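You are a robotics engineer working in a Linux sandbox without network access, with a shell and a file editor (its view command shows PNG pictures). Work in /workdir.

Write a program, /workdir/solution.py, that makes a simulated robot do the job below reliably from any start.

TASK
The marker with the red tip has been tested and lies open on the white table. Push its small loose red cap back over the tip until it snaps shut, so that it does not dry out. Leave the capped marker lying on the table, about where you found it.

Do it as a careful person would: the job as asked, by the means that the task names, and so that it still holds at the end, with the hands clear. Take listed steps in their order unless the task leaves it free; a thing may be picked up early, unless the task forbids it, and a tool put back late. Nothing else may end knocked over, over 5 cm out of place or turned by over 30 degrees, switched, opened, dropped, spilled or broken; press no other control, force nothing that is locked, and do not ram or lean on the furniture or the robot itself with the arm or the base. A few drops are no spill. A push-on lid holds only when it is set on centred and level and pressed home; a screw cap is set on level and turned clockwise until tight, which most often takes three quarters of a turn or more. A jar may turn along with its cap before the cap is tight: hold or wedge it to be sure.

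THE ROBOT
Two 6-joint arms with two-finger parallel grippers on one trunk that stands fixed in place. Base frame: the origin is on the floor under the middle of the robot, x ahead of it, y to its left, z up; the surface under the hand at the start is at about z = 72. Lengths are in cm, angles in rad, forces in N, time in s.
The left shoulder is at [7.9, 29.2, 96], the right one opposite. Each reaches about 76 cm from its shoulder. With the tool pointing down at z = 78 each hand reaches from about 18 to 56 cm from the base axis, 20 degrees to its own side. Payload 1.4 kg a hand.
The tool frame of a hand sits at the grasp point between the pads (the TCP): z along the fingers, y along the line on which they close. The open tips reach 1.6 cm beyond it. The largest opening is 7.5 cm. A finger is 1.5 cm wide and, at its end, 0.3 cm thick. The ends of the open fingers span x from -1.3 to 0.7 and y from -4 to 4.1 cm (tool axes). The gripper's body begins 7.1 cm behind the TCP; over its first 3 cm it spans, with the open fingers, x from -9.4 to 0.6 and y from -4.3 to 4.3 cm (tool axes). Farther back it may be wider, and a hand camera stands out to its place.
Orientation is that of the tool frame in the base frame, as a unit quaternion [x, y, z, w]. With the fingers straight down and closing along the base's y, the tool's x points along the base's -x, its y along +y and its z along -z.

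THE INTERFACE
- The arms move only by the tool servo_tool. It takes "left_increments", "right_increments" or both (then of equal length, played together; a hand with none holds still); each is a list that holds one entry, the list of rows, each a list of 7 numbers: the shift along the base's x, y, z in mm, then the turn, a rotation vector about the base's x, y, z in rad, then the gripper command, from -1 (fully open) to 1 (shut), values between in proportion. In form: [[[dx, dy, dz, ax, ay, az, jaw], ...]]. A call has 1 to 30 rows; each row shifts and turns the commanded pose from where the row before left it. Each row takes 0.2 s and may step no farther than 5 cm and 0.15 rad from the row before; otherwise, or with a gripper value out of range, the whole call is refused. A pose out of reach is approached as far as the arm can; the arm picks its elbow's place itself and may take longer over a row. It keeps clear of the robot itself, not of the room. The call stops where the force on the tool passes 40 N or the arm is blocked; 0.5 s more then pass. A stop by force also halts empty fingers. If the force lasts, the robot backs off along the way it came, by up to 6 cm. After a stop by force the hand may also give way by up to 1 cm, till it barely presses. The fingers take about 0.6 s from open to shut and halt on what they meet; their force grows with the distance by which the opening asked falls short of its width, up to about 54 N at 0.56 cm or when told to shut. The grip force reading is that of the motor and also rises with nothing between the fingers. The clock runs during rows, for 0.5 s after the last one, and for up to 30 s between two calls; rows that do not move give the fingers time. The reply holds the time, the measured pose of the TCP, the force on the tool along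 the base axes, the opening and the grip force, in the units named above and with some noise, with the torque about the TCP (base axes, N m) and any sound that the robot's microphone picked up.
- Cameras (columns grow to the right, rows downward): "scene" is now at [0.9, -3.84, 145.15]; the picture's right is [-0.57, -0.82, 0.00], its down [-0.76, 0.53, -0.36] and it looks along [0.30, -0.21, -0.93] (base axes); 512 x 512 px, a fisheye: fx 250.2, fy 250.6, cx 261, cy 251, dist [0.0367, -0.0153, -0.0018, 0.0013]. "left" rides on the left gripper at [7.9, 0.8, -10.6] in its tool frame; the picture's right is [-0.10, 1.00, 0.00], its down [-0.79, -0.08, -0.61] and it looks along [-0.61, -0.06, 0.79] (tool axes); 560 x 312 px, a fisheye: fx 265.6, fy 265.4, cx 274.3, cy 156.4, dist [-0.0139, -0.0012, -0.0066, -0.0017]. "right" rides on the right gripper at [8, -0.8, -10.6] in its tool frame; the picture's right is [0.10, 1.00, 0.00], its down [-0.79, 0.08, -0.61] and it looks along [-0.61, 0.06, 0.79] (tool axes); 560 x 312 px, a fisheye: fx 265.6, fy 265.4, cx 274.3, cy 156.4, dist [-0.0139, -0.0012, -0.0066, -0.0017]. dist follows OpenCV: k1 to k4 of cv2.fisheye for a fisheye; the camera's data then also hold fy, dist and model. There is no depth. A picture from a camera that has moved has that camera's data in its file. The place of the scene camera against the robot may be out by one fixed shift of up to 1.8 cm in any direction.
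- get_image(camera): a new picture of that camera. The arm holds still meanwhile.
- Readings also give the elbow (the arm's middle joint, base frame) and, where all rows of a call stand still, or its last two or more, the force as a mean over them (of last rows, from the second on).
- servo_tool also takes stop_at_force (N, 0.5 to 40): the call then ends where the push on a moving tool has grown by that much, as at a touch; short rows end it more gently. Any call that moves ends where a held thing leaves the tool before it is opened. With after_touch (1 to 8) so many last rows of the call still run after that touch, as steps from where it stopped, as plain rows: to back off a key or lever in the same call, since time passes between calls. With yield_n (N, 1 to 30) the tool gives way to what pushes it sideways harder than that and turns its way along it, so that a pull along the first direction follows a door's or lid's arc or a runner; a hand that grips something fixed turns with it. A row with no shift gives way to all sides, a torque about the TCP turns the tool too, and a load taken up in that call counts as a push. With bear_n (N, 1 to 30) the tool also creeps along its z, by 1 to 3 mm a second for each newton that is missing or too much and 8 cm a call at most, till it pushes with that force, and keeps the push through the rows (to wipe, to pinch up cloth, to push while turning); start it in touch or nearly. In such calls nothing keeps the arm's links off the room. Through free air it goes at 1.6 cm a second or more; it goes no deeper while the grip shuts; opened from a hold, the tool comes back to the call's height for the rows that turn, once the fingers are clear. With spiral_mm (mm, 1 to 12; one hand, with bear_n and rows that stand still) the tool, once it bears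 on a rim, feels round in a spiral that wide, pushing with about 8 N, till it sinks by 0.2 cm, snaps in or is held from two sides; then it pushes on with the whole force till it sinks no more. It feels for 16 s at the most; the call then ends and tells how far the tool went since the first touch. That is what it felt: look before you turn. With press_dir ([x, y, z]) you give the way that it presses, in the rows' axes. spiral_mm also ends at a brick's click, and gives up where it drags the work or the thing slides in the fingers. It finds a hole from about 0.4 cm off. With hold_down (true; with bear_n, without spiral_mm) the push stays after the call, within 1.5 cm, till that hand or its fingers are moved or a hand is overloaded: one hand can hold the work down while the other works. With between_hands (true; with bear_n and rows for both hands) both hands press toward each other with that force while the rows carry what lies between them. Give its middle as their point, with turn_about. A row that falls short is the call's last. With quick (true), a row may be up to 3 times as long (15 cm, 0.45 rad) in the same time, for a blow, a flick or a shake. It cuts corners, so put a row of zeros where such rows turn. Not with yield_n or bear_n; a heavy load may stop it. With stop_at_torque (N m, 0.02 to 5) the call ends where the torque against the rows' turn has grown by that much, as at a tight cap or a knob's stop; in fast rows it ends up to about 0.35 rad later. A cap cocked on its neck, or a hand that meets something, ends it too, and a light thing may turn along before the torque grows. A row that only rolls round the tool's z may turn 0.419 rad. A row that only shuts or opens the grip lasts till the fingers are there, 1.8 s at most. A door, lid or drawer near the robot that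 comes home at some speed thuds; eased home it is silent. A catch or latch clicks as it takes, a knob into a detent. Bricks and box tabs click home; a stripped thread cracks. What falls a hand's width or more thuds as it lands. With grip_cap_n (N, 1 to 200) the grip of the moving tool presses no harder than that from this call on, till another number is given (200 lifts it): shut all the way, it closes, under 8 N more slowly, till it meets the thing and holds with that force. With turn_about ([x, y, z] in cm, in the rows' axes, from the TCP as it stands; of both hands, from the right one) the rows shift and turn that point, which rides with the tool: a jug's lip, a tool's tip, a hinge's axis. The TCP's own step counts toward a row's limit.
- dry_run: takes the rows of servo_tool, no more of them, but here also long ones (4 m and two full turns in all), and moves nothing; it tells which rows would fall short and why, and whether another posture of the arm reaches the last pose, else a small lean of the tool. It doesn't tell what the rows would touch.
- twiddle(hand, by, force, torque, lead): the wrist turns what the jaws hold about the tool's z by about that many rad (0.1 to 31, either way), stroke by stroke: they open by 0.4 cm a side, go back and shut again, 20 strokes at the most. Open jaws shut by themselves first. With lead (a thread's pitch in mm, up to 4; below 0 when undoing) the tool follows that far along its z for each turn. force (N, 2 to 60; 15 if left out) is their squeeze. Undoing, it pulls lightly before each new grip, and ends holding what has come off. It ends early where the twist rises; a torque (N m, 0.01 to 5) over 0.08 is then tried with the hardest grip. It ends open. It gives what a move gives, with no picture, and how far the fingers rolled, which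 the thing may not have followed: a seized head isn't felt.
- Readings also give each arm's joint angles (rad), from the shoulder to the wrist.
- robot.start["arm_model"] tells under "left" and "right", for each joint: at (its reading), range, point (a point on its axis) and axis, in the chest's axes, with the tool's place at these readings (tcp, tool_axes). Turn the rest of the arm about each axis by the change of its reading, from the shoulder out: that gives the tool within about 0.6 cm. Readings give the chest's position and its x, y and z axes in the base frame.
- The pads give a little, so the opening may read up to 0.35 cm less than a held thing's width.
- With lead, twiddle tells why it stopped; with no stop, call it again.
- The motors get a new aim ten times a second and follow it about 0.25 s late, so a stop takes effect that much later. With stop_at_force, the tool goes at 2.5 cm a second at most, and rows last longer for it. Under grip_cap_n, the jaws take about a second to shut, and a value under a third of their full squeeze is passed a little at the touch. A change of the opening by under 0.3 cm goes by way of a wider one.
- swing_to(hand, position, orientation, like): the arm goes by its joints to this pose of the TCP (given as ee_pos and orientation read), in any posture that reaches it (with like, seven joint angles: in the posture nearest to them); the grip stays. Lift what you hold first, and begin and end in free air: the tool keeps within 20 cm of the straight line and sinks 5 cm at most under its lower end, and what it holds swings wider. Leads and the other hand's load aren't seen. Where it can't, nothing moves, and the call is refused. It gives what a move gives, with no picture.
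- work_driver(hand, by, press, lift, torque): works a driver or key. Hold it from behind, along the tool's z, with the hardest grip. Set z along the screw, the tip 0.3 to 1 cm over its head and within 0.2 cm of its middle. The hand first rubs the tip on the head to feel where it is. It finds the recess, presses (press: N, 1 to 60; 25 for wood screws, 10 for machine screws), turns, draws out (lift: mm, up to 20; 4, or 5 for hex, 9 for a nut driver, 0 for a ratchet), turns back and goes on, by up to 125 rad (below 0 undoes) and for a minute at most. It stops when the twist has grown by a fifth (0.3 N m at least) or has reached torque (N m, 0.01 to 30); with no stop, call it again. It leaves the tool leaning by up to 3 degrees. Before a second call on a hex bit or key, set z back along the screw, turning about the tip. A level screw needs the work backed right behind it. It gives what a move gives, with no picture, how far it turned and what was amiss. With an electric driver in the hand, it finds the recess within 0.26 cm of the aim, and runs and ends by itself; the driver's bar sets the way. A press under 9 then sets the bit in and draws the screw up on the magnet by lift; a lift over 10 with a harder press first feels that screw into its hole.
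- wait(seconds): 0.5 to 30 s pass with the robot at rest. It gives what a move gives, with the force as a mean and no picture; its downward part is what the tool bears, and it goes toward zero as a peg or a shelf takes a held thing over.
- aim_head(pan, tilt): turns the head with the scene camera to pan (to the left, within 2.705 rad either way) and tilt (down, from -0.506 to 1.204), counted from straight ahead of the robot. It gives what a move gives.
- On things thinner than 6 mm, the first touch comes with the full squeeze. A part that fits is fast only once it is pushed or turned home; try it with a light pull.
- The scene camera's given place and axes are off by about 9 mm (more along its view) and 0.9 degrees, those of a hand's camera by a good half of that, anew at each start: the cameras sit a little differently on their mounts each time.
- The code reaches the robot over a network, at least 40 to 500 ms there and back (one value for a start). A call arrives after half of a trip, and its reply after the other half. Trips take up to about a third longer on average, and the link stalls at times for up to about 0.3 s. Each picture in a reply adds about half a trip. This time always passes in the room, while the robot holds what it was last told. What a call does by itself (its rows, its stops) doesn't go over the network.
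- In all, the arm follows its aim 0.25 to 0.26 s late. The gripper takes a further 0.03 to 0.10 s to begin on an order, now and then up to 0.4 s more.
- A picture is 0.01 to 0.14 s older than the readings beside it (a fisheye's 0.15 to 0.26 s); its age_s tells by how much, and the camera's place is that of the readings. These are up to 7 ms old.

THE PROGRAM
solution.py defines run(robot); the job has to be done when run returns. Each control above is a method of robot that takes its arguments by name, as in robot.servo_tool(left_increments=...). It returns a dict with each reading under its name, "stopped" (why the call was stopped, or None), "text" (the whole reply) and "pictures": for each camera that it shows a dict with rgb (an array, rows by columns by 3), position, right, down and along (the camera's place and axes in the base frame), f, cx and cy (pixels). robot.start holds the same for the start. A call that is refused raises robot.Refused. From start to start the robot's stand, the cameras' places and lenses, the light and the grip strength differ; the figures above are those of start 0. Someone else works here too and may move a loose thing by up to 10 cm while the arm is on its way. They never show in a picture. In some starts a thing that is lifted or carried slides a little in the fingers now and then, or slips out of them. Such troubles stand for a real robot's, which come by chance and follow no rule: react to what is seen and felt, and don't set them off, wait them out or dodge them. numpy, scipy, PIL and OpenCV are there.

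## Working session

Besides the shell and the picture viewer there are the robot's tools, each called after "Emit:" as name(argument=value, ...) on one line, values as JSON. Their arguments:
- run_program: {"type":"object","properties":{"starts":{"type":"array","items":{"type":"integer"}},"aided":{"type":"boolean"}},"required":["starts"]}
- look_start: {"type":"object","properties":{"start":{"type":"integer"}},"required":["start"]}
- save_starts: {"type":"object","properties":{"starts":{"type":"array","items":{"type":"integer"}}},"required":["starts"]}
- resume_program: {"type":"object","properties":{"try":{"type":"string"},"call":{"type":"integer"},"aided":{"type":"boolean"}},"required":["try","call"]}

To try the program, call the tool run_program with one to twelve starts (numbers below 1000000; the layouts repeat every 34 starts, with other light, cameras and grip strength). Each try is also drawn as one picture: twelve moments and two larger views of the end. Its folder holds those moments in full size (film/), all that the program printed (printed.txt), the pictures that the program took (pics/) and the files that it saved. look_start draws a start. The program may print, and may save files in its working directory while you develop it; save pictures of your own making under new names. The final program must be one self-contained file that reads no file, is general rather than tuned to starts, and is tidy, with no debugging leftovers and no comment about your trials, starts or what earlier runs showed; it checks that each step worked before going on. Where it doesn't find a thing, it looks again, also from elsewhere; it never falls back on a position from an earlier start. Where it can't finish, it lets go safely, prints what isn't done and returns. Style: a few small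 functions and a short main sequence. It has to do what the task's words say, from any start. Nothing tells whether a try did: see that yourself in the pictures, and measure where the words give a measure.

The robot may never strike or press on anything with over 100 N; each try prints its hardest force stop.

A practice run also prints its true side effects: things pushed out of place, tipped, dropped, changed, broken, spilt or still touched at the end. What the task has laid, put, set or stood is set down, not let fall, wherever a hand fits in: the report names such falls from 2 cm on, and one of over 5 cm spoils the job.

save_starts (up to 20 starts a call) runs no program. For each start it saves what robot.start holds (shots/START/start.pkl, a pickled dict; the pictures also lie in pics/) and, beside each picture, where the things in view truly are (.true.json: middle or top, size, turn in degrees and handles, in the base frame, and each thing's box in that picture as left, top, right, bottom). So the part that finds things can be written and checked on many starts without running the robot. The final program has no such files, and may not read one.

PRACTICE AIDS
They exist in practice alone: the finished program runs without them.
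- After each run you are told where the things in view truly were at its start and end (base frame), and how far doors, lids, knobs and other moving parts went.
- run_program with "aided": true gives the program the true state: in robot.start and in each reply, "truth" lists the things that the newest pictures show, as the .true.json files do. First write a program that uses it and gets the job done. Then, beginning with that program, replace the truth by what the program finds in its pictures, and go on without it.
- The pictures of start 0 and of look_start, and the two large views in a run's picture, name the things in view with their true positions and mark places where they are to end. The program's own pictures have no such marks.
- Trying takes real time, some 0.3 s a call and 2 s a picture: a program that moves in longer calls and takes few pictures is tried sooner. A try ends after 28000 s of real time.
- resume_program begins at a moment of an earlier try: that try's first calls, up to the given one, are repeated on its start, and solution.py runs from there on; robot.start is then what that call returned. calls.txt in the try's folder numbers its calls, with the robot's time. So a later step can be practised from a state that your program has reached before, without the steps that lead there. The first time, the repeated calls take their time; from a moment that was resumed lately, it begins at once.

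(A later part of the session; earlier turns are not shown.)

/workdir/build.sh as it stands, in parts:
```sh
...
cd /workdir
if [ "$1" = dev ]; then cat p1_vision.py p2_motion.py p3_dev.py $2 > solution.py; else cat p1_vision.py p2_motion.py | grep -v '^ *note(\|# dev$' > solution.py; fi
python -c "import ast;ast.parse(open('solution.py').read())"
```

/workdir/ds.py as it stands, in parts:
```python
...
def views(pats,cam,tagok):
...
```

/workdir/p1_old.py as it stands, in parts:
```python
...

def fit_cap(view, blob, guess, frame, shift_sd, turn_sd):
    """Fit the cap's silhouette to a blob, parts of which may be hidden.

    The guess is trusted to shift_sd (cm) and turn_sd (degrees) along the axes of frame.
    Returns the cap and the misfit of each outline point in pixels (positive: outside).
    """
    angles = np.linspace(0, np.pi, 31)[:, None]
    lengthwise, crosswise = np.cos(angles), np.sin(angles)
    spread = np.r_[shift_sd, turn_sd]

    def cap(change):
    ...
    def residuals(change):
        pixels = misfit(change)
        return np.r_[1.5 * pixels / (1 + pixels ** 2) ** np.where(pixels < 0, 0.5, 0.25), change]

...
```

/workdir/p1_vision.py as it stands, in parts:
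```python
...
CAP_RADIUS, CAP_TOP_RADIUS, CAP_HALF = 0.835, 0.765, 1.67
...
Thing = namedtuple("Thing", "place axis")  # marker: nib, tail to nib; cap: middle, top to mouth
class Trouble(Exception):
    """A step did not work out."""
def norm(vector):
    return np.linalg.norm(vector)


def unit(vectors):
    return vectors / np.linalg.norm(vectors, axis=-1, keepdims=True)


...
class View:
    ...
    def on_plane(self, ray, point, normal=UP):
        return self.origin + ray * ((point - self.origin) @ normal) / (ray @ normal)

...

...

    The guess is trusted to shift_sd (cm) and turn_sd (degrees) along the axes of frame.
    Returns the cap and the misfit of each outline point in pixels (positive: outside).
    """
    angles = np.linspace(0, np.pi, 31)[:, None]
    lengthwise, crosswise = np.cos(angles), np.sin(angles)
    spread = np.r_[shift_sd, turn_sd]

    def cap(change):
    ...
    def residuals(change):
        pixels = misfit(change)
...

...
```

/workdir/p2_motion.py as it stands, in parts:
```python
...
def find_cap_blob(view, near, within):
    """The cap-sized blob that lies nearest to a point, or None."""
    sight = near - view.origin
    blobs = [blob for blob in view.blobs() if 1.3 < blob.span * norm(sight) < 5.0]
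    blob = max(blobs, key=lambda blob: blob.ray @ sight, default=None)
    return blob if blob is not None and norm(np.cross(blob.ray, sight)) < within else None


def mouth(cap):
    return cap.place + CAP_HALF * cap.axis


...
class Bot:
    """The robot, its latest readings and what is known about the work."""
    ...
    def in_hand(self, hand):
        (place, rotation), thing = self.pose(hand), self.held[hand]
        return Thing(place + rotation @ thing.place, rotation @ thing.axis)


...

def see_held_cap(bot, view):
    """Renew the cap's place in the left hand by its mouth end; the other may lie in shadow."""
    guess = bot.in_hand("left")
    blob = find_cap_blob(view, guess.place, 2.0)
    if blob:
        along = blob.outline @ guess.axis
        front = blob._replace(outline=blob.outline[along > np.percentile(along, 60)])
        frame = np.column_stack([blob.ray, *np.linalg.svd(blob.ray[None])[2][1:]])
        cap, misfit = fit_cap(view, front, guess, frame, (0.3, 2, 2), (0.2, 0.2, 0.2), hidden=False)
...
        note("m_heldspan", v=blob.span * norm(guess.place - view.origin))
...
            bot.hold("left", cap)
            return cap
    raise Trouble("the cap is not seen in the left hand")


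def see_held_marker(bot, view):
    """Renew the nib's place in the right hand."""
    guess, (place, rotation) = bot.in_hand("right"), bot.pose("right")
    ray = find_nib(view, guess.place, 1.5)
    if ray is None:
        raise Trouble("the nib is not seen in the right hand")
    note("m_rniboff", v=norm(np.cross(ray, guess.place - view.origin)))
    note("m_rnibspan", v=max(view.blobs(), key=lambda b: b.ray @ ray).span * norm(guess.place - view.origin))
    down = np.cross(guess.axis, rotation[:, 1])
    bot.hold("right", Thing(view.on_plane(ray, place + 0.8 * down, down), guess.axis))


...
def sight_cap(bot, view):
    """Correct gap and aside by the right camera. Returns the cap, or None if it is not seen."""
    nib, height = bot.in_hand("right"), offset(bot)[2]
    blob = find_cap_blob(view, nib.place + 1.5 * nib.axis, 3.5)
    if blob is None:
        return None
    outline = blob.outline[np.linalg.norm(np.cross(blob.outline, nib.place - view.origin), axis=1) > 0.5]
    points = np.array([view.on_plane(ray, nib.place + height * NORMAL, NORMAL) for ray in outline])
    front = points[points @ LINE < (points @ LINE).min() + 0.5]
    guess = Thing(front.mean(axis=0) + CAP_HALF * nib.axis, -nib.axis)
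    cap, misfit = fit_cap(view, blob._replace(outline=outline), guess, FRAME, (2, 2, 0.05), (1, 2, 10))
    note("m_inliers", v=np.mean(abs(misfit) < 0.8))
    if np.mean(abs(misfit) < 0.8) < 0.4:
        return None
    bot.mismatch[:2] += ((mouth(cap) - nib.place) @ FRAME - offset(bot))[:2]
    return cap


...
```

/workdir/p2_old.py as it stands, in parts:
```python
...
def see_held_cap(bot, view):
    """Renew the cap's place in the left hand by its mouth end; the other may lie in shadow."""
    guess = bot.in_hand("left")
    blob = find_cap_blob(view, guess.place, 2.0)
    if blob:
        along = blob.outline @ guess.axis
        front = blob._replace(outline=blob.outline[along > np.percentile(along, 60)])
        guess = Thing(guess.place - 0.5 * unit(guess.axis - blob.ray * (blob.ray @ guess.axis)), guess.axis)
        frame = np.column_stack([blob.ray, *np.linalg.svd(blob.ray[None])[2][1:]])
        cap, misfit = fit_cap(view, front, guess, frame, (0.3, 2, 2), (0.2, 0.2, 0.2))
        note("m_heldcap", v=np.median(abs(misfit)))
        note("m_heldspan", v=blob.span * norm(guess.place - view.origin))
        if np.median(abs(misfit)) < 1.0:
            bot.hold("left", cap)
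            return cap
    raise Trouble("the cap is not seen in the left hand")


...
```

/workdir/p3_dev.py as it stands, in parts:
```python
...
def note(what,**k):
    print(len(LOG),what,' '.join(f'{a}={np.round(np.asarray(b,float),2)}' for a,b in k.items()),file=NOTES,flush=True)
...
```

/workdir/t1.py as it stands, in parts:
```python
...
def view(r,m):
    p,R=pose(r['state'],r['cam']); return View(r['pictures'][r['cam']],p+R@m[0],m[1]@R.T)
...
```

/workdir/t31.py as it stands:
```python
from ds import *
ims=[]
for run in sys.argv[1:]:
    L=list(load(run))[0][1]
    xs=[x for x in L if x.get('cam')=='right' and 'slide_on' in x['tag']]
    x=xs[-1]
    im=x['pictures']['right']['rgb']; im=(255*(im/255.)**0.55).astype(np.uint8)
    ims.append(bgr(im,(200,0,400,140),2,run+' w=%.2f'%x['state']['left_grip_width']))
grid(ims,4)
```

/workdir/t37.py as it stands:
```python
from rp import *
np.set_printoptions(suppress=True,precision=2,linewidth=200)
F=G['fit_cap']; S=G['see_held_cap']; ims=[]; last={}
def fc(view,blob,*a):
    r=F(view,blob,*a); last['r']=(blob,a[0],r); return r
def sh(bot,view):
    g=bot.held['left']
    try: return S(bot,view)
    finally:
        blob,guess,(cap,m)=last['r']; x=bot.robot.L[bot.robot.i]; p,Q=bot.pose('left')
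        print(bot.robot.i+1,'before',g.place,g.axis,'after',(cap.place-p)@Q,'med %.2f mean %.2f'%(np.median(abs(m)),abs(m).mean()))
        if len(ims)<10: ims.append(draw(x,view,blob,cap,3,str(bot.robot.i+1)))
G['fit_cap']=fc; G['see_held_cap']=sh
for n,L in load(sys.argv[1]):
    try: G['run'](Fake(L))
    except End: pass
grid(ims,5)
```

View /tmp/m.png

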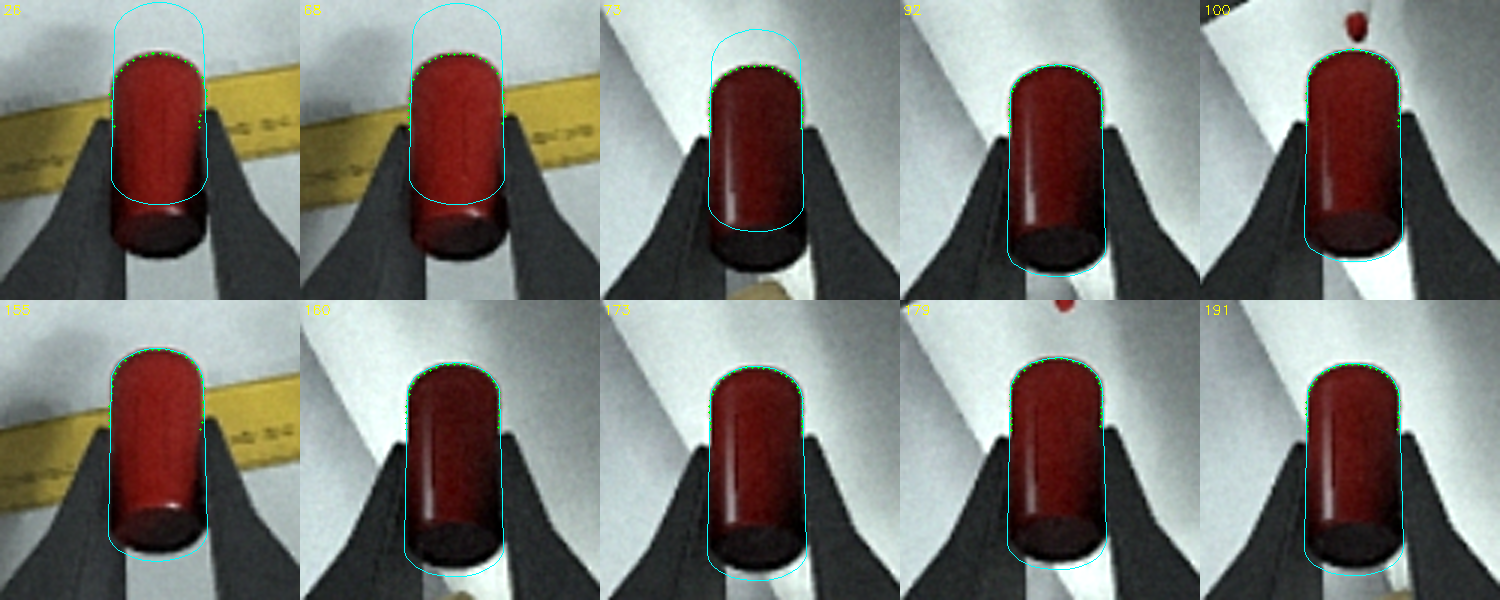

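```bash
cd /workdir; cp p1_vision.py p1_old.py; cp p2_motion.py p2_old.py; python - <<'EOF'
def edit(f,pairs):
    s=open(f).read()
    for a,b in pairs:
        assert s.count(a)==1,a
        s=s.replace(a,b)
    open(f,'w').write(s)
edit('p1_vision.py',[
('''def fit_cap(view, blob, guess, frame, shift_sd, turn_sd):
    """Fit the cap's silhouette to a blob, parts of which may be hidden.
''','''def fit_cap(view, blob, guess, frame, shift_sd, turn_sd, hidden=True):
    """Fit the cap's silhouette to a blob; where parts may be hidden, points within it count less.
'''),
('''        return np.r_[1.5 * pixels / (1 + pixels ** 2) ** np.where(pixels < 0, 0.5, 0.25), change]''',
'''        leniency = np.where(hidden & (pixels < 0), 0.5, 0.25)
        return np.r_[1.5 * pixels / (1 + pixels ** 2) ** leniency, change]''')])
edit('p2_motion.py',[
('''        guess = Thing(guess.place - 0.5 * unit(guess.axis - blob.ray * (blob.ray @ guess.axis)), guess.axis)
''',''),
('''(0.3, 2, 2), (0.2, 0.2, 0.2))''','''(0.3, 2, 2), (0.2, 0.2, 0.2), hidden=False)'''),
('''        note("m_heldcap", v=np.median(abs(misfit)))''','''        note("m_heldcap", v=np.mean(abs(misfit)))'''),
('''        if np.median(abs(misfit)) < 1.0:''','''        if abs(misfit).mean() < 1.5:''')])
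EOF
cat > t38.py <<'EOF'
from ds import *
import multiprocessing as mp
np.set_printoptions(suppress=True,precision=2,linewidth=200)
O={'note':lambda *a,**k:None}; exec(open('p1_old.py').read()+open('p2_old.py').read(),O)
class B:
    def __init__(s,pose,t): s.p=pose; s.held={'left':t}
    def pose(s,h): return s.p
    hold=Bot.hold; in_hand=Bot.in_hand
def one(NS,v,pose,t):
    N={}; NS['note']=lambda k,**a:N.__setitem__(k,a['v']); b=B(pose,t)
    try: NS['see_held_cap'](b,v); return b.held['left'].place,N['m_heldcap']
    except NS['Trouble']: return None,N.get('m_heldcap',99)
def job(d):
    R=[]; k=int(d[:3]); rng=np.random.default_rng(0)
    for n,x,v in views([d],'left',lambda t:t.startswith('put_cap_on')):
        s=x['state']; pose=np.array(s['left_ee_pos']),Rotation.from_quat(s['left_orientation']).as_matrix()
        if s['left_grip_width']<1: continue
        ax=unit(np.array([0.3,0,0.95])); base=np.array([-0.1,0,1.15] if k>=30 else [0.38,0,1.03])
        res=[]
        for dl in (0,-0.8,0.8):
            t=lambda:Thing(base+dl*ax,ax.copy())
            res.append((one(O,v,pose,t()),one(G,v,pose,t())))
        R.append((n,res))
    return R
ds=sorted(os.path.basename(os.path.dirname(d)) for d in glob.glob('runs/0*/log.pkl') if int(d[5:8])>=14)
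with mp.Pool(2) as p: R=sum(p.map(job,ds),[])
print(len(R))
for i,nm in enumerate(('old','new')):
    for j in range(3):
        print(nm,'start',j,'rejected',sum(r[1][j][i][0] is None for r in R),'misfit pct',np.percentile([r[1][j][i][1] for r in R],[50,90,99,100]))
    D=[(norm(r[1][1][i][0]-r[1][2][i][0]),r[0]) for r in R if r[1][1][i][0] is not None and r[1][2][i][0] is not None]
    print(nm,'spread from start',np.percentile([d[0] for d in D],[50,90,99,100]))
D=np.array([r[1][0][1][0]-r[1][0][0][0] for r in R if r[1][0][0][0] is not None and r[1][0][1][0] is not None])
print('new-old',np.percentile(D,[0,1,5,50,95,99,100],axis=0).T)
for r in sorted(R,key=lambda r:-r[1][0][1][1])[:6]: print(r[0],r[1][0])
EOF
time python t38.py
```

```text
339
old start 0 rejected 0 misfit pct [0.19 0.3  0.74 0.99]
old start 1 rejected 5 misfit pct [ 0.19  0.28  1.63 99.  ]
old start 2 rejected 5 misfit pct [0.21 0.57 1.1  4.39]
old spread from start [0.34 1.22 1.78 1.9 ]
new start 0 rejected 0 misfit pct [0.24 0.38 0.81 1.29]
new start 1 rejected 1 misfit pct [ 0.24  0.39  0.89 99.  ]
new start 2 rejected 19 misfit pct [0.26 0.53 3.9  3.97]
new spread from start [0.29 0.35 0.44 0.62]
new-old [[-0.76 -0.54 -0.12 -0.01 -0.   -0.   -0.  ]
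 [-0.07 -0.05 -0.01 -0.    0.    0.    0.  ]
 [-1.55 -1.21  0.    0.01  0.15  0.29  0.43]]
031_start58208 29 ((array([-0.28,  0.02,  0.76]), np.float64(0.2799410679646875)), (array([-0.51, -0.05,  1.19]), np.float64(1.290284978318171)))
030_start31007 32 ((array([-0.04, -0.02,  1.17]), np.float64(0.2461299162481453)), (array([-0.15, -0.03,  1.42]), np.float64(1.2153034993265133)))
031_start58206 32 ((array([-0.16, -0.05,  1.26]), np.float64(0.19169316542368922)), (array([-0.26, -0.06,  1.47]), np.float64(0.8970865806453882)))
030_start31007 51 ((array([-0.04, -0.01,  1.2 ]), np.float64(0.2086940778778131)), (array([-0.13, -0.02,  1.38]), np.float64(0.856650729704917)))
031_start31007 32 ((array([-0.02, -0.01,  1.19]), np.float64(0.19930605786512726)), (array([-0.09, -0.03,  1.36]), np.float64(0.7230346323737349)))
031_start58207 33 ((array([-0.13, -0.07,  1.15]), np.float64(0.2123590551039752)), (array([-0.2 , -0.08,  1.3 ]), np.float64(0.7090363478945534)))
real	0m16.060s
user	0m28.536s
sys	0m1.570s
```

```bash
cd /workdir; cp p1_old.py p1_vision.py; cp p2_old.py p2_motion.py; python - <<'EOF'
s=open('p2_motion.py').read()
i=s.index("def see_held_cap"); j=s.index("def see_held_marker")
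s=s[:i]+'''def see_held_cap(bot, view):
    """Renew the cap's place in the left hand by its mouth end; the other may lie in shadow."""
    guess = bot.in_hand("left")
    blob = find_cap_blob(view, guess.place, 2.5)
    if blob:
        along = blob.outline @ guess.axis
        front = blob._replace(outline=blob.outline[along > np.percentile(along, 60)])
        aside = unit(np.cross(guess.axis, blob.ray))
        frame = np.column_stack([blob.ray, aside, np.cross(blob.ray, aside)])
        rim = mouth(guess) + CAP_RADIUS * np.cross(guess.axis, aside)
        lead = (view.on_plane(blob.outline[along.argmax()], rim, blob.ray) - rim) @ frame[:, 2]
        guess = Thing(guess.place + lead * frame[:, 2], guess.axis)
        cap, misfit = fit_cap(view, front, guess, frame, (0.3, 0.5, 0.1), (0.2, 0.2, 0.2))
        note("m_heldcap", v=np.mean(abs(misfit)))
        if abs(misfit).mean() < 2:
            bot.hold("left", cap)
            return cap
    raise Trouble("the cap is not seen in the left hand")


'''+s[j:]
open('p2_motion.py','w').write(s)
EOF
python t38.py; python t37.py 031_start20008 | head -3
```

```text
339
old start 0 rejected 0 misfit pct [0.19 0.3  0.74 0.99]
old start 1 rejected 5 misfit pct [ 0.19  0.28  1.63 99.  ]
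old start 2 rejected 5 misfit pct [0.21 0.57 1.1  4.39]
old spread from start [0.34 1.22 1.78 1.9 ]
new start 0 rejected 0 misfit pct [0.24 0.41 0.83 1.35]
new start 1 rejected 0 misfit pct [0.25 0.41 1.11 1.41]
new start 2 rejected 0 misfit pct [0.26 0.43 0.81 1.33]
new spread from start [0.35 0.42 1.24 1.42]
new-old [[-0.77 -0.54 -0.01  0.    0.01  0.02  0.02]
 [-0.03 -0.02 -0.    0.    0.    0.    0.01]
 [-1.52 -1.19 -0.04 -0.    0.01  0.03  0.04]]
031_start58208 29 ((array([-0.28,  0.02,  0.76]), np.float64(0.2799410679646875)), (array([-0.28,  0.03,  0.76]), np.float64(1.3484523085667126)))
030_start31007 32 ((array([-0.04, -0.02,  1.17]), np.float64(0.2461299162481453)), (array([-0.03, -0.01,  1.16]), np.float64(1.2634823376389768)))
031_start58206 32 ((array([-0.16, -0.05,  1.26]), np.float64(0.19169316542368922)), (array([-0.15, -0.05,  1.24]), np.float64(0.9182027640527325)))
030_start31007 51 ((array([-0.04, -0.01,  1.2 ]), np.float64(0.2086940778778131)), (array([-0.04, -0.01,  1.19]), np.float64(0.864637204320751)))
031_start58208 48 ((array([-0.63, -0.05,  1.24]), np.float64(0.2367379550794237)), (array([-0.61, -0.04,  1.2 ]), np.float64(0.783104580089918)))
031_start31007 32 ((array([-0.02, -0.01,  1.19]), np.float64(0.19930605786512726)), (array([-0.01, -0.01,  1.18]), np.float64(0.7242048939282156)))
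26 before [-0.    0.    1.14] [0.27 0.   0.96] after [0.26 0.03 0.69] med 0.31 mean 0.50
Setback: the right hand cannot reach [38.9 -7.9 79.1].
Setback: the right hand cannot reach [29.1 -8.7 74.3].
```

```bash
cd /workdir; cat >> t38.py <<'EOF'
print()
for r in R:
    if norm(r[1][1][1][0]-r[1][2][1][0])>0.55 or norm(r[1][0][1][0]-r[1][2][1][0])>0.45: print(r[0],*[(x[1][0],round(float(x[1][1]),2)) for x in r[1]])
EOF
python t38.py | sed -n '/^$/,$p'
```

```text
016_start3 26 (array([ 1.26, -0.05,  2.25]), 0.36) (array([1.6 , 0.09, 1.35]), 0.94) (array([ 1.18, -0.07,  2.48]), 0.26)
016_start3 30 (array([ 1.26, -0.05,  2.28]), 0.47) (array([1.64, 0.12, 1.27]), 1.27) (array([ 1.15, -0.07,  2.58]), 0.35)
016_start3 45 (array([ 1.3 , -0.04,  2.18]), 0.45) (array([1.61, 0.1 , 1.36]), 1.04) (array([ 1.2 , -0.06,  2.46]), 0.35)
016_start3 51 (array([ 1.31, -0.04,  2.17]), 0.49) (array([ 1.67, -0.01,  1.27]), 1.1) (array([ 1.21, -0.06,  2.43]), 0.38)
016_start3 59 (array([ 1.26, -0.04,  2.29]), 0.44) (array([1.64, 0.12, 1.29]), 1.12) (array([ 1.17, -0.06,  2.55]), 0.33)
016_start3 65 (array([ 1.28, -0.04,  2.23]), 0.41) (array([1.64, 0.12, 1.29]), 1.08) (array([ 1.18, -0.06,  2.49]), 0.31)
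031_start58208 34 (array([-0.56, -0.04,  1.1 ]), 0.53) (array([-0.4 , -0.  ,  0.79]), 0.7) (array([-0.7 , -0.08,  1.35]), 0.45)
031_start58208 48 (array([-0.61, -0.04,  1.2 ]), 0.78) (array([-0.37,  0.03,  0.74]), 1.09) (array([-0.74, -0.07,  1.43]), 0.67)
031_start58208 54 (array([-0.63, -0.06,  1.23]), 0.44) (array([-0.5 , -0.03,  1.  ]), 0.58) (array([-0.76, -0.09,  1.49]), 0.35)
031_start58208 62 (array([-0.57, -0.05,  1.12]), 0.59) (array([-0.43, -0.02,  0.86]), 0.75) (array([-0.7 , -0.08,  1.37]), 0.51)
031_start58208 68 (array([-0.62, -0.07,  1.23]), 0.37) (array([-0.49, -0.04,  0.98]), 0.52) (array([-0.74, -0.1 ,  1.47]), 0.3)
```

```bash
cd /workdir; python t31.py $(ls runs | grep ^031_)
```

```text
(no output)
```

View /tmp/m.png

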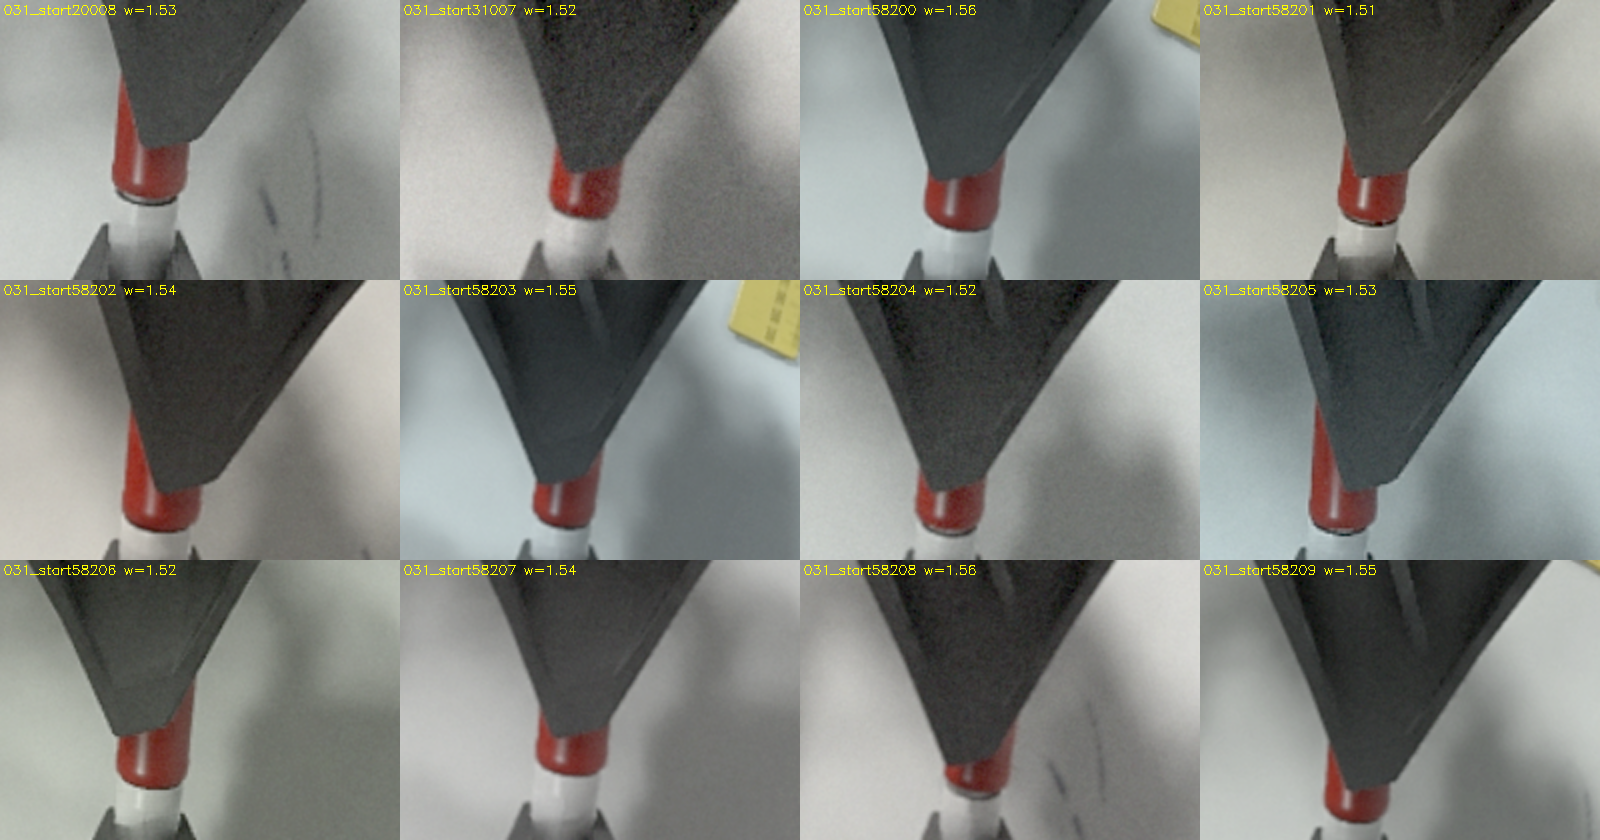

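```bash
cd /workdir; sed -i 's/if np.mean(abs(misfit) < 0.8) < 0.4:/if np.mean(abs(misfit) < 0.8) < 0.33:/' p2_motion.py; grep -n "< 0.33" p2_motion.py; grep -E "^[0-9]+ cap place" runs/0{17,18,19,21,25}*/notes.txt | grep -E "axis=\[.* (1\.|0\.9[0-9]*) *\]" | cut -c1-120; cut -c1-400 p4_mix.py | head -50; cat mkmove.py | head -12
```

```text
346:    if np.mean(abs(misfit) < 0.8) < 0.33:
runs/019_start2/notes.txt:9 cap place=[43.33 -1.09 73.89] axis=[0.04 0.01 1.  ]
runs/021_start2/notes.txt:9 cap place=[43.36 -1.09 73.87] axis=[0.05 0.01 1.  ]
runs/021_start2/notes.txt:94 cap place=[39.63  1.66 73.79] axis=[-0.03  0.    1.  ]
runs/021_start5/notes.txt:9 cap place=[43.86  4.16 73.75] axis=[0.16 0.   0.99]
runs/021_start5/notes.txt:129 cap place=[39.65  1.81 73.77] axis=[-0.02 -0.03  1.  ]
MOV={(36, 16, 95, 34, -20, 99): ((28.5, 3), (27, -10, 0)), (37, 13, 91, 29, -16, 101): ((31, 11), (23, -9, -10))}

_do=do_job
def prelude(bot):
    s=bot.robot.start; p=np.r_[s['left_ee_pos'],s['right_ee_pos']]; c,m=MOV[min(MOV,key=lambda q:norm(p-q))]
    goal=np.array([*c,TABLE+2.8]); R=plan_for_cap(Thing(goal,-UP))[0]; lean=np.degrees(np.arccos(-R[2,2]))
    park(bot,'right')
    g=lambda cap:(cap.place+1.1*UP,pointing_down(SHOULDER['left']-cap.place,lean))
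    cap=approach(bot,'left',find_cap,g); bot.move('left',*g(cap),pace=0.7,corrections=2); close_on(bot,'left',cap)
    put_down(bot,'left',goal,R)
    global grasp_for_marker
    real=grasp_for_marker; ax=turn(UP,m[2])@-AHEAD; p2,R2=real(Thing(np.array([m[0],m[1],72.8])+6.4*ax,ax)); ln=np.degrees(np.arccos(-R2[2,2]))
    grasp_for_marker=lambda k:(real(k)[0],pointing_down(k.axis,-ln))
    take_marker(bot); grasp_for_marker=real
    put_down(bot,'right',p2,R2); park(bot,'right')
    bot.found_at={}; note('PRELUDE DONE')
K={0: (36, 16, 95, 34, -20, 99), 2: (27, 5, 98, 34, -20, 91), 4: (37, 13, 91, 29, -16, 101), 5: (32, 11, 95, 35, -18, 96)}

def do_job(bot):
    global find_cap,MOST_PUSH,press_home
    if not hasattr(bot,'pre'):
        bot.pre=1; s=bot.robot.start; p=np.r_[s['left_ee_pos'],s['right_ee_pos']]; n=min(K,key=lambda q:norm(p-K[q]))
        if n in(0,4): prelude(bot)
        if n in(2,5):
            real=find_cap
            def flipped(view):
                c=real(view); return c and Thing(c.place,-c.axis)
            find_cap=flipped
            try: take_cap(bot); put_back(bot,'left')
            finally: find_cap=real; note('PRELUDE DONE')
    _do(bot)
"""practice only: the robot first lays the things elsewhere.  args: start:capx,capy:markx,marky,turn"""
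import sys,pickle
D={}
for a in sys.argv[1:]:
    n,c,m=a.split(':'); s=pickle.load(open(f'shots/{n}/start.pkl','rb')); D[tuple(round(v) for v in s['left_ee_pos']+s['right_ee_pos'])]=(eval(c),eval(m))
open('p4_mov.py','w').write(f'MOV={D!r}\n'+'''
_do=do_job
def prelude(bot):
    s=bot.robot.start; p=np.r_[s['left_ee_pos'],s['right_ee_pos']]; c,m=MOV[min(MOV,key=lambda q:norm(p-q))]
    goal=np.array([*c,TABLE+2.8]); R=plan_for_cap(Thing(goal,-UP))[0]; lean=np.degrees(np.arccos(-R[2,2]))
    park(bot,'right')
    g=lambda cap:(cap.place+1.1*UP,pointing_down(SHOULDER['left']-cap.place,lean))
```

```bash
cd /workdir; ls; cat build.sh; wc -l p1_vision.py p2_motion.py
```

```text
a5.py
a6.py
aided1.py
an1.py
an2.py
an3.py
an4.py
an5.py
an6.py
an7.py
an8.py
an9.py
build.sh
cam.py
clean_v1.py
clean_v2.py
clean_v3.py
ds.py
k5.py
k6.py
k7.py
k8.py
kin.py
lib0.py
margins.py
mkinj.py
mkmove.py
mont.py
p1_old.py
p1_vision.py
p2_motion.py
p2_old.py
p3_dev.py
p4_inj.py
p4_mix.py
p4_mov.py
pics
probe.py
rp.py
runs
shots
show.py
solution.py
st.py
start0
summ.py
t1.py
t10.py
t11.py
t12.py
t13.py
t2.py
t20.py
t21.py
t22.py
t23.py
t24.py
t25.py
t26.py
t27.py
t28.py
t29.py
t3.py
t30.py
t31.py
t32.py
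t33.py
t34.py
t35.py
t36.py
t37.py
t38.py
t4.py
t5.py
t6.py
t7.py
t8.py
t9.py
v1.py
v2.py
v3.py
v4.py
#!/bin/bash
cd /workdir
if [ "$1" = dev ]; then cat p1_vision.py p2_motion.py p3_dev.py $2 > solution.py; else cat p1_vision.py p2_motion.py | grep -v '^ *note(\|# dev$' > solution.py; fi
python -c "import ast;ast.parse(open('solution.py').read())"
  231 p1_vision.py
  518 p2_motion.py
  749 total
```

```bash
cd /workdir; cat p1_vision.py
```

```text
"""Cap the red marker: the right hand holds the marker, the left hand pushes the cap on.

Lengths are in cm. A pose is a pair (position, rotation matrix) in the base frame.
"""
import re
from collections import namedtuple
from functools import partial

import cv2
import numpy as np
from scipy.ndimage import map_coordinates
from scipy.optimize import least_squares
from scipy.spatial.distance import pdist
from scipy.spatial.transform import Rotation

AHEAD, LEFT, UP = np.eye(3)
TABLE = 72.0
SHOULDER = {"left": np.array([7.9, 29.2, 96.0]), "right": np.array([7.9, -29.2, 96.0])}
FINGERTIPS = np.array([[0.6, -3.9, 1.6], [0.6, 3.9, 1.6]])  # of the open hand, in its tool frame
FINGER_OUTLINES = (  # in pixels from each tip, in the left camera; the right one sees them mirrored
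    [(-18.2, 25), (-2.2, 0.7), (0, 0), (2.8, 1), (6.8, 14), (7.4, 25)],
    [(-3.2, 25), (-4.2, 14), (-3.3, 1.5), (0, 0), (2, 1), (21, 25)],
)

BARREL_RADIUS, NIB_TO_TAIL, NIB_TO_SHOULDER = 0.8, 12.9, 2.45
CAP_RADIUS, CAP_TOP_RADIUS, CAP_HALF = 0.835, 0.765, 1.67
EDGE_LOSS = 0.6  # pixels that a red patch loses to its bright surroundings

WIDE, NARROW = 7.5, 4.2  # openings of the fingers
HIGH, LOW = 7.0, 3.0  # how far short of a grasp the hand stops to look
GRIP_BEHIND_NIB = 4.0
WORK = {"left": "cap", "right": "marker"}
LOOKOUTS = {
    "left": [(38, 3), (30, 3), (39, 12), (28, -6), (23, 4), (30, 12), (40, 18)],
    "right": [(31, -12), (24, -12), (38, -12), (31, -21), (31, -3), (38, -21), (22, -21)],
}
TURNING_SPOT = np.array([39.0, 2.0, TABLE + 2.8])  # here the left wrist has room to stand a cap up

# The nib is raised to MEETING and points along LINE; ACROSS is level and NORMAL points upward.
MEETING = np.array([38.0, -4.0, TABLE + 8.3])
FRAME = Rotation.from_euler("ZY", [105, -25], degrees=True).as_matrix()
LINE, ACROSS, NORMAL = FRAME.T
NEAR, FAR = 1.8, 5.0  # gaps between cap and nib at which the cameras look
MOST_PUSH = 3.0  # how far the soft arms are sent beyond the place where the cap is home

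Blob = namedtuple("Blob", "ray outline span")  # unit rays; span is the widest angle across it
Thing = namedtuple("Thing", "place axis")  # marker: nib, tail to nib; cap: middle, top to mouth


class Trouble(Exception):
    """A step did not work out."""


def norm(vector):
    return np.linalg.norm(vector)


def unit(vectors):
    return vectors / np.linalg.norm(vectors, axis=-1, keepdims=True)


def turn(axis, degrees):
    return Rotation.from_rotvec(axis * degrees, degrees=True).as_matrix()


# ---------------------------------------------------------------- seeing

class View:
    """One picture of a hand camera, placed in the base frame."""

    def __init__(self, picture, origin, axes):
        self.origin, self.axes, self.focal = origin, axes, picture["f"]
        matrix = [[picture["f"], 0, picture["cx"]], [0, picture["fy"], picture["cy"]], [0, 0, 1]]
        self.lens = np.array(matrix, float), np.array(picture["dist"], float)
        image = picture["rgb"].astype(np.float32)
        least = image.min(axis=2)
        white = np.median(image[least >= np.percentile(least, 70)], axis=0)
        r, self.grey, b = cv2.split(cv2.GaussianBlur(image / white, (0, 0), 0.8))
        self.red = r - (self.grey + b) / 2
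        self.redness = (r - self.grey - abs(self.grey - b)) / (r + 0.15)

    def rays(self, pixels):
        flat = cv2.fisheye.undistortPoints(np.array(pixels, float).reshape(-1, 1, 2), *self.lens)
        return unit(np.c_[flat[:, 0], np.ones(len(flat))] @ self.axes)

    def pixels(self, points):
        local = (points - self.origin) @ self.axes.T
        flat = (local[..., :2] / np.maximum(local[..., 2:], 0.1)).reshape(-1, 1, 2)
        return cv2.fisheye.distortPoints(flat, *self.lens).reshape(*points.shape[:-1], 2)

    def sample(self, layer, points):
        column, row = np.moveaxis(self.pixels(points), -1, 0)
        return map_coordinates(layer, [row, column], order=1)

    def on_plane(self, ray, point, normal=UP):
        return self.origin + ray * ((point - self.origin) @ normal) / (ray @ normal)

    def blobs(self):
        """The strongly red patches, each outlined where its red has fallen to a half."""
        count, labels, stats, _ = cv2.connectedComponentsWithStats(np.uint8(self.redness > 0.2))
        for label in range(1, count):
            x, y, width, height, area = stats[label]
            if area < 4:
                continue
            x0, y0 = max(x - 4, 0), max(y - 4, 0)
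            box = np.s_[y0:y + height + 4, x0:x + width + 4]
            red = self.red[box] * cv2.dilate(np.uint8(labels[box] == label), np.ones((3, 3)))
            inside = red - 0.5 * cv2.dilate(red, np.ones((5, 5)))
            fine = cv2.resize(inside, None, fx=4, fy=4, interpolation=cv2.INTER_LINEAR) > 0
            contours, _ = cv2.findContours(np.uint8(fine), cv2.RETR_EXTERNAL, cv2.CHAIN_APPROX_NONE)
            edge = max(contours, key=len)[:, 0]
            edge = edge[np.linspace(0, len(edge) - 1, 80).astype(int)]
            outline = self.rays((edge + 0.5) / 4 - 0.5 + [x0, y0])
            yield Blob(unit(outline.mean(axis=0)), outline, pdist(outline).max())


def find_fingertips(pictures, hand, expected):
    """The pixels of the two open fingertips: what stays dark in all the pictures."""
    brightest = np.max([picture["rgb"].max(axis=2) for picture in pictures], axis=0)
    outlines = FINGER_OUTLINES if hand == "left" else np.multiply(FINGER_OUTLINES[::-1], [-1, 1])
    tips = []
    for outline, near in zip(outlines, expected.round().astype(int)):
        wedge = np.full((4 * 32, 4 * 48), 255, np.uint8)
        cv2.fillPoly(wedge, [np.int32(np.round(4 * np.add(outline, [24, 8])))], 0)
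        window = brightest[near[1] - 38:near[1] + 54, near[0] - 54:near[0] + 54]
        window = cv2.resize(window, None, fx=4, fy=4, interpolation=cv2.INTER_CUBIC)
        match = cv2.matchTemplate(window, cv2.GaussianBlur(wedge, (0, 0), 3), cv2.TM_CCOEFF_NORMED)
        _, score, _, corner = cv2.minMaxLoc(match)
        tips.append((near - 30 + np.divide(corner, 4) - 0.375, score))
    return np.array([tip for tip, _ in tips]), min(score for _, score in tips)


def fit_cap(view, blob, guess, frame, shift_sd, turn_sd):
    """Fit the cap's silhouette to a blob, parts of which may be hidden.

    The guess is trusted to shift_sd (cm) and turn_sd (degrees) along the axes of frame.
    Returns the cap and the misfit of each outline point in pixels (positive: outside).
    """
    angles = np.linspace(0, np.pi, 31)[:, None]
    lengthwise, crosswise = np.cos(angles), np.sin(angles)
    spread = np.r_[shift_sd, turn_sd]

    def cap(change):
        change = change * spread
        return Thing(guess.place + frame @ change[:3], turn(frame @ change[3:], 1) @ guess.axis)

    def misfit(change):
        middle, axis = cap(change)
        sight = middle - view.origin
        offset = blob.outline * (blob.outline @ sight)[:, None] - sight
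        cos = blob.outline @ axis
        sin = np.sqrt(np.maximum(1 - cos ** 2, 1e-6))
        along = offset @ axis / sin
        across = abs((offset * np.cross(blob.outline, axis)).sum(axis=1)) / sin
        end, rim = CAP_HALF * sin * lengthwise, np.hypot(cos * lengthwise, crosswise)
        extent = np.maximum(CAP_RADIUS * rim + end, CAP_TOP_RADIUS * rim - end)
        beyond = (along * lengthwise + across * crosswise - extent).max(axis=0)
        return beyond * view.focal / norm(sight) + EDGE_LOSS

    def residuals(change):
        pixels = misfit(change)
        return np.r_[1.5 * pixels / (1 + pixels ** 2) ** np.where(pixels < 0, 0.5, 0.25), change]

    best = least_squares(residuals, np.zeros(6), max_nfev=40).x
    return cap(best), misfit(best)


def within_reach(place):
    return 12 < place[0] < 62 and -32 < place[1] < 30


def find_cap(view):
    """The loose cap on the table, or None. Its taper tells mouth from top, except from above."""
    lying = [(turn(UP, degrees) @ AHEAD, CAP_RADIUS, 0.06) for degrees in range(0, 360, 45)]
    found, least = None, 0.11
    for blob in view.blobs():
        standing = [(-UP, CAP_HALF, 0), (UP, CAP_HALF, 0.3 * blob.ray[2] ** 6)]
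        for axis, height, handicap in standing + lying:
            place = view.on_plane(blob.ray, (TABLE + height) * UP)
            distance = norm(place - view.origin)
            if within_reach(place) and 1.4 < blob.span * distance < 4.6:
                cap, misfit = fit_cap(view, blob, Thing(place, axis), np.eye(3), (3, 3, 0.5), (3, 3, 40))
                pixels = abs(misfit).mean() + 0.05 * abs(cap.place[2] - place[2]) + handicap
                error = pixels * distance / view.focal
                if error < least:
                    found, least = cap, error
    return found


def barrel_contrast(view, front, axes, start, end):
    """How well the edges of a full-width barrel show between two distances behind its front."""
    middles = front - axes * np.linspace(start, end, 19)[:, None]
    sides = unit(np.cross(axes, middles - view.origin))
    shade = [np.log(view.sample(view.grey, middles + sides * offset) + 0.05)
             for offset in (-1.05, -0.55, 0.55, 1.05)]
    edges = np.clip(shade[1] - shade[0], -0.1, 0.25) + np.clip(shade[2] - shade[3], -0.1, 0.25)
    return edges.mean(axis=-1)


def trace_barrel(view, front, length):
    """The way from tail to front in which a barrel with a red tail shows best, and how well."""
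    axes = np.array([turn(UP, degrees) @ AHEAD for degrees in range(360)])[:, None]
    ends = front - axes * np.linspace(length - 1, length + 1.5, 26)[:, None]
    sides = unit(np.cross(axes, ends - view.origin))
    tail = np.mean([view.sample(view.redness, ends + sides * offset)
                    for offset in (-0.4, -0.2, 0, 0.2, 0.4)], axis=0).max(axis=1)
    score = barrel_contrast(view, front, axes, 3, length - 1) * np.clip(tail / 0.06, 0, 1)
    return axes[score.argmax(), 0], score.max()


def narrowing(view, front, axis):
    """From 1 where the barrel narrows toward its front, as at the nib, to 0.1 where it widens."""
    at_front = barrel_contrast(view, front, axis, 0.5, 2)
    at_tail = barrel_contrast(view, front, axis, NIB_TO_TAIL - 2, NIB_TO_TAIL - 0.5)
    return np.clip(0.7 + 2 * (at_tail - at_front), 0.1, 1)


def find_marker(view, capped):
    """The marker on the table, open or capped, or None."""
    least, most, behind_nib = (2.4, 4.6, NIB_TO_SHOULDER - CAP_HALF) if capped else (0.25, 1.0, 0)
    found, best = None, 0.035
    for blob in view.blobs():
        front = view.on_plane(blob.ray, (TABLE + BARREL_RADIUS) * UP)
        if within_reach(front) and least < blob.span * norm(front - view.origin) < most:
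            axis, score = trace_barrel(view, front, NIB_TO_TAIL - behind_nib)
            score *= view.sample(view.redness, front[None])[0]  # a sliver of the tail is paler
            if not capped:
                score *= narrowing(view, front, axis)
            if score > best:
                found, best = Thing(front + behind_nib * axis, axis), score
    return found
```

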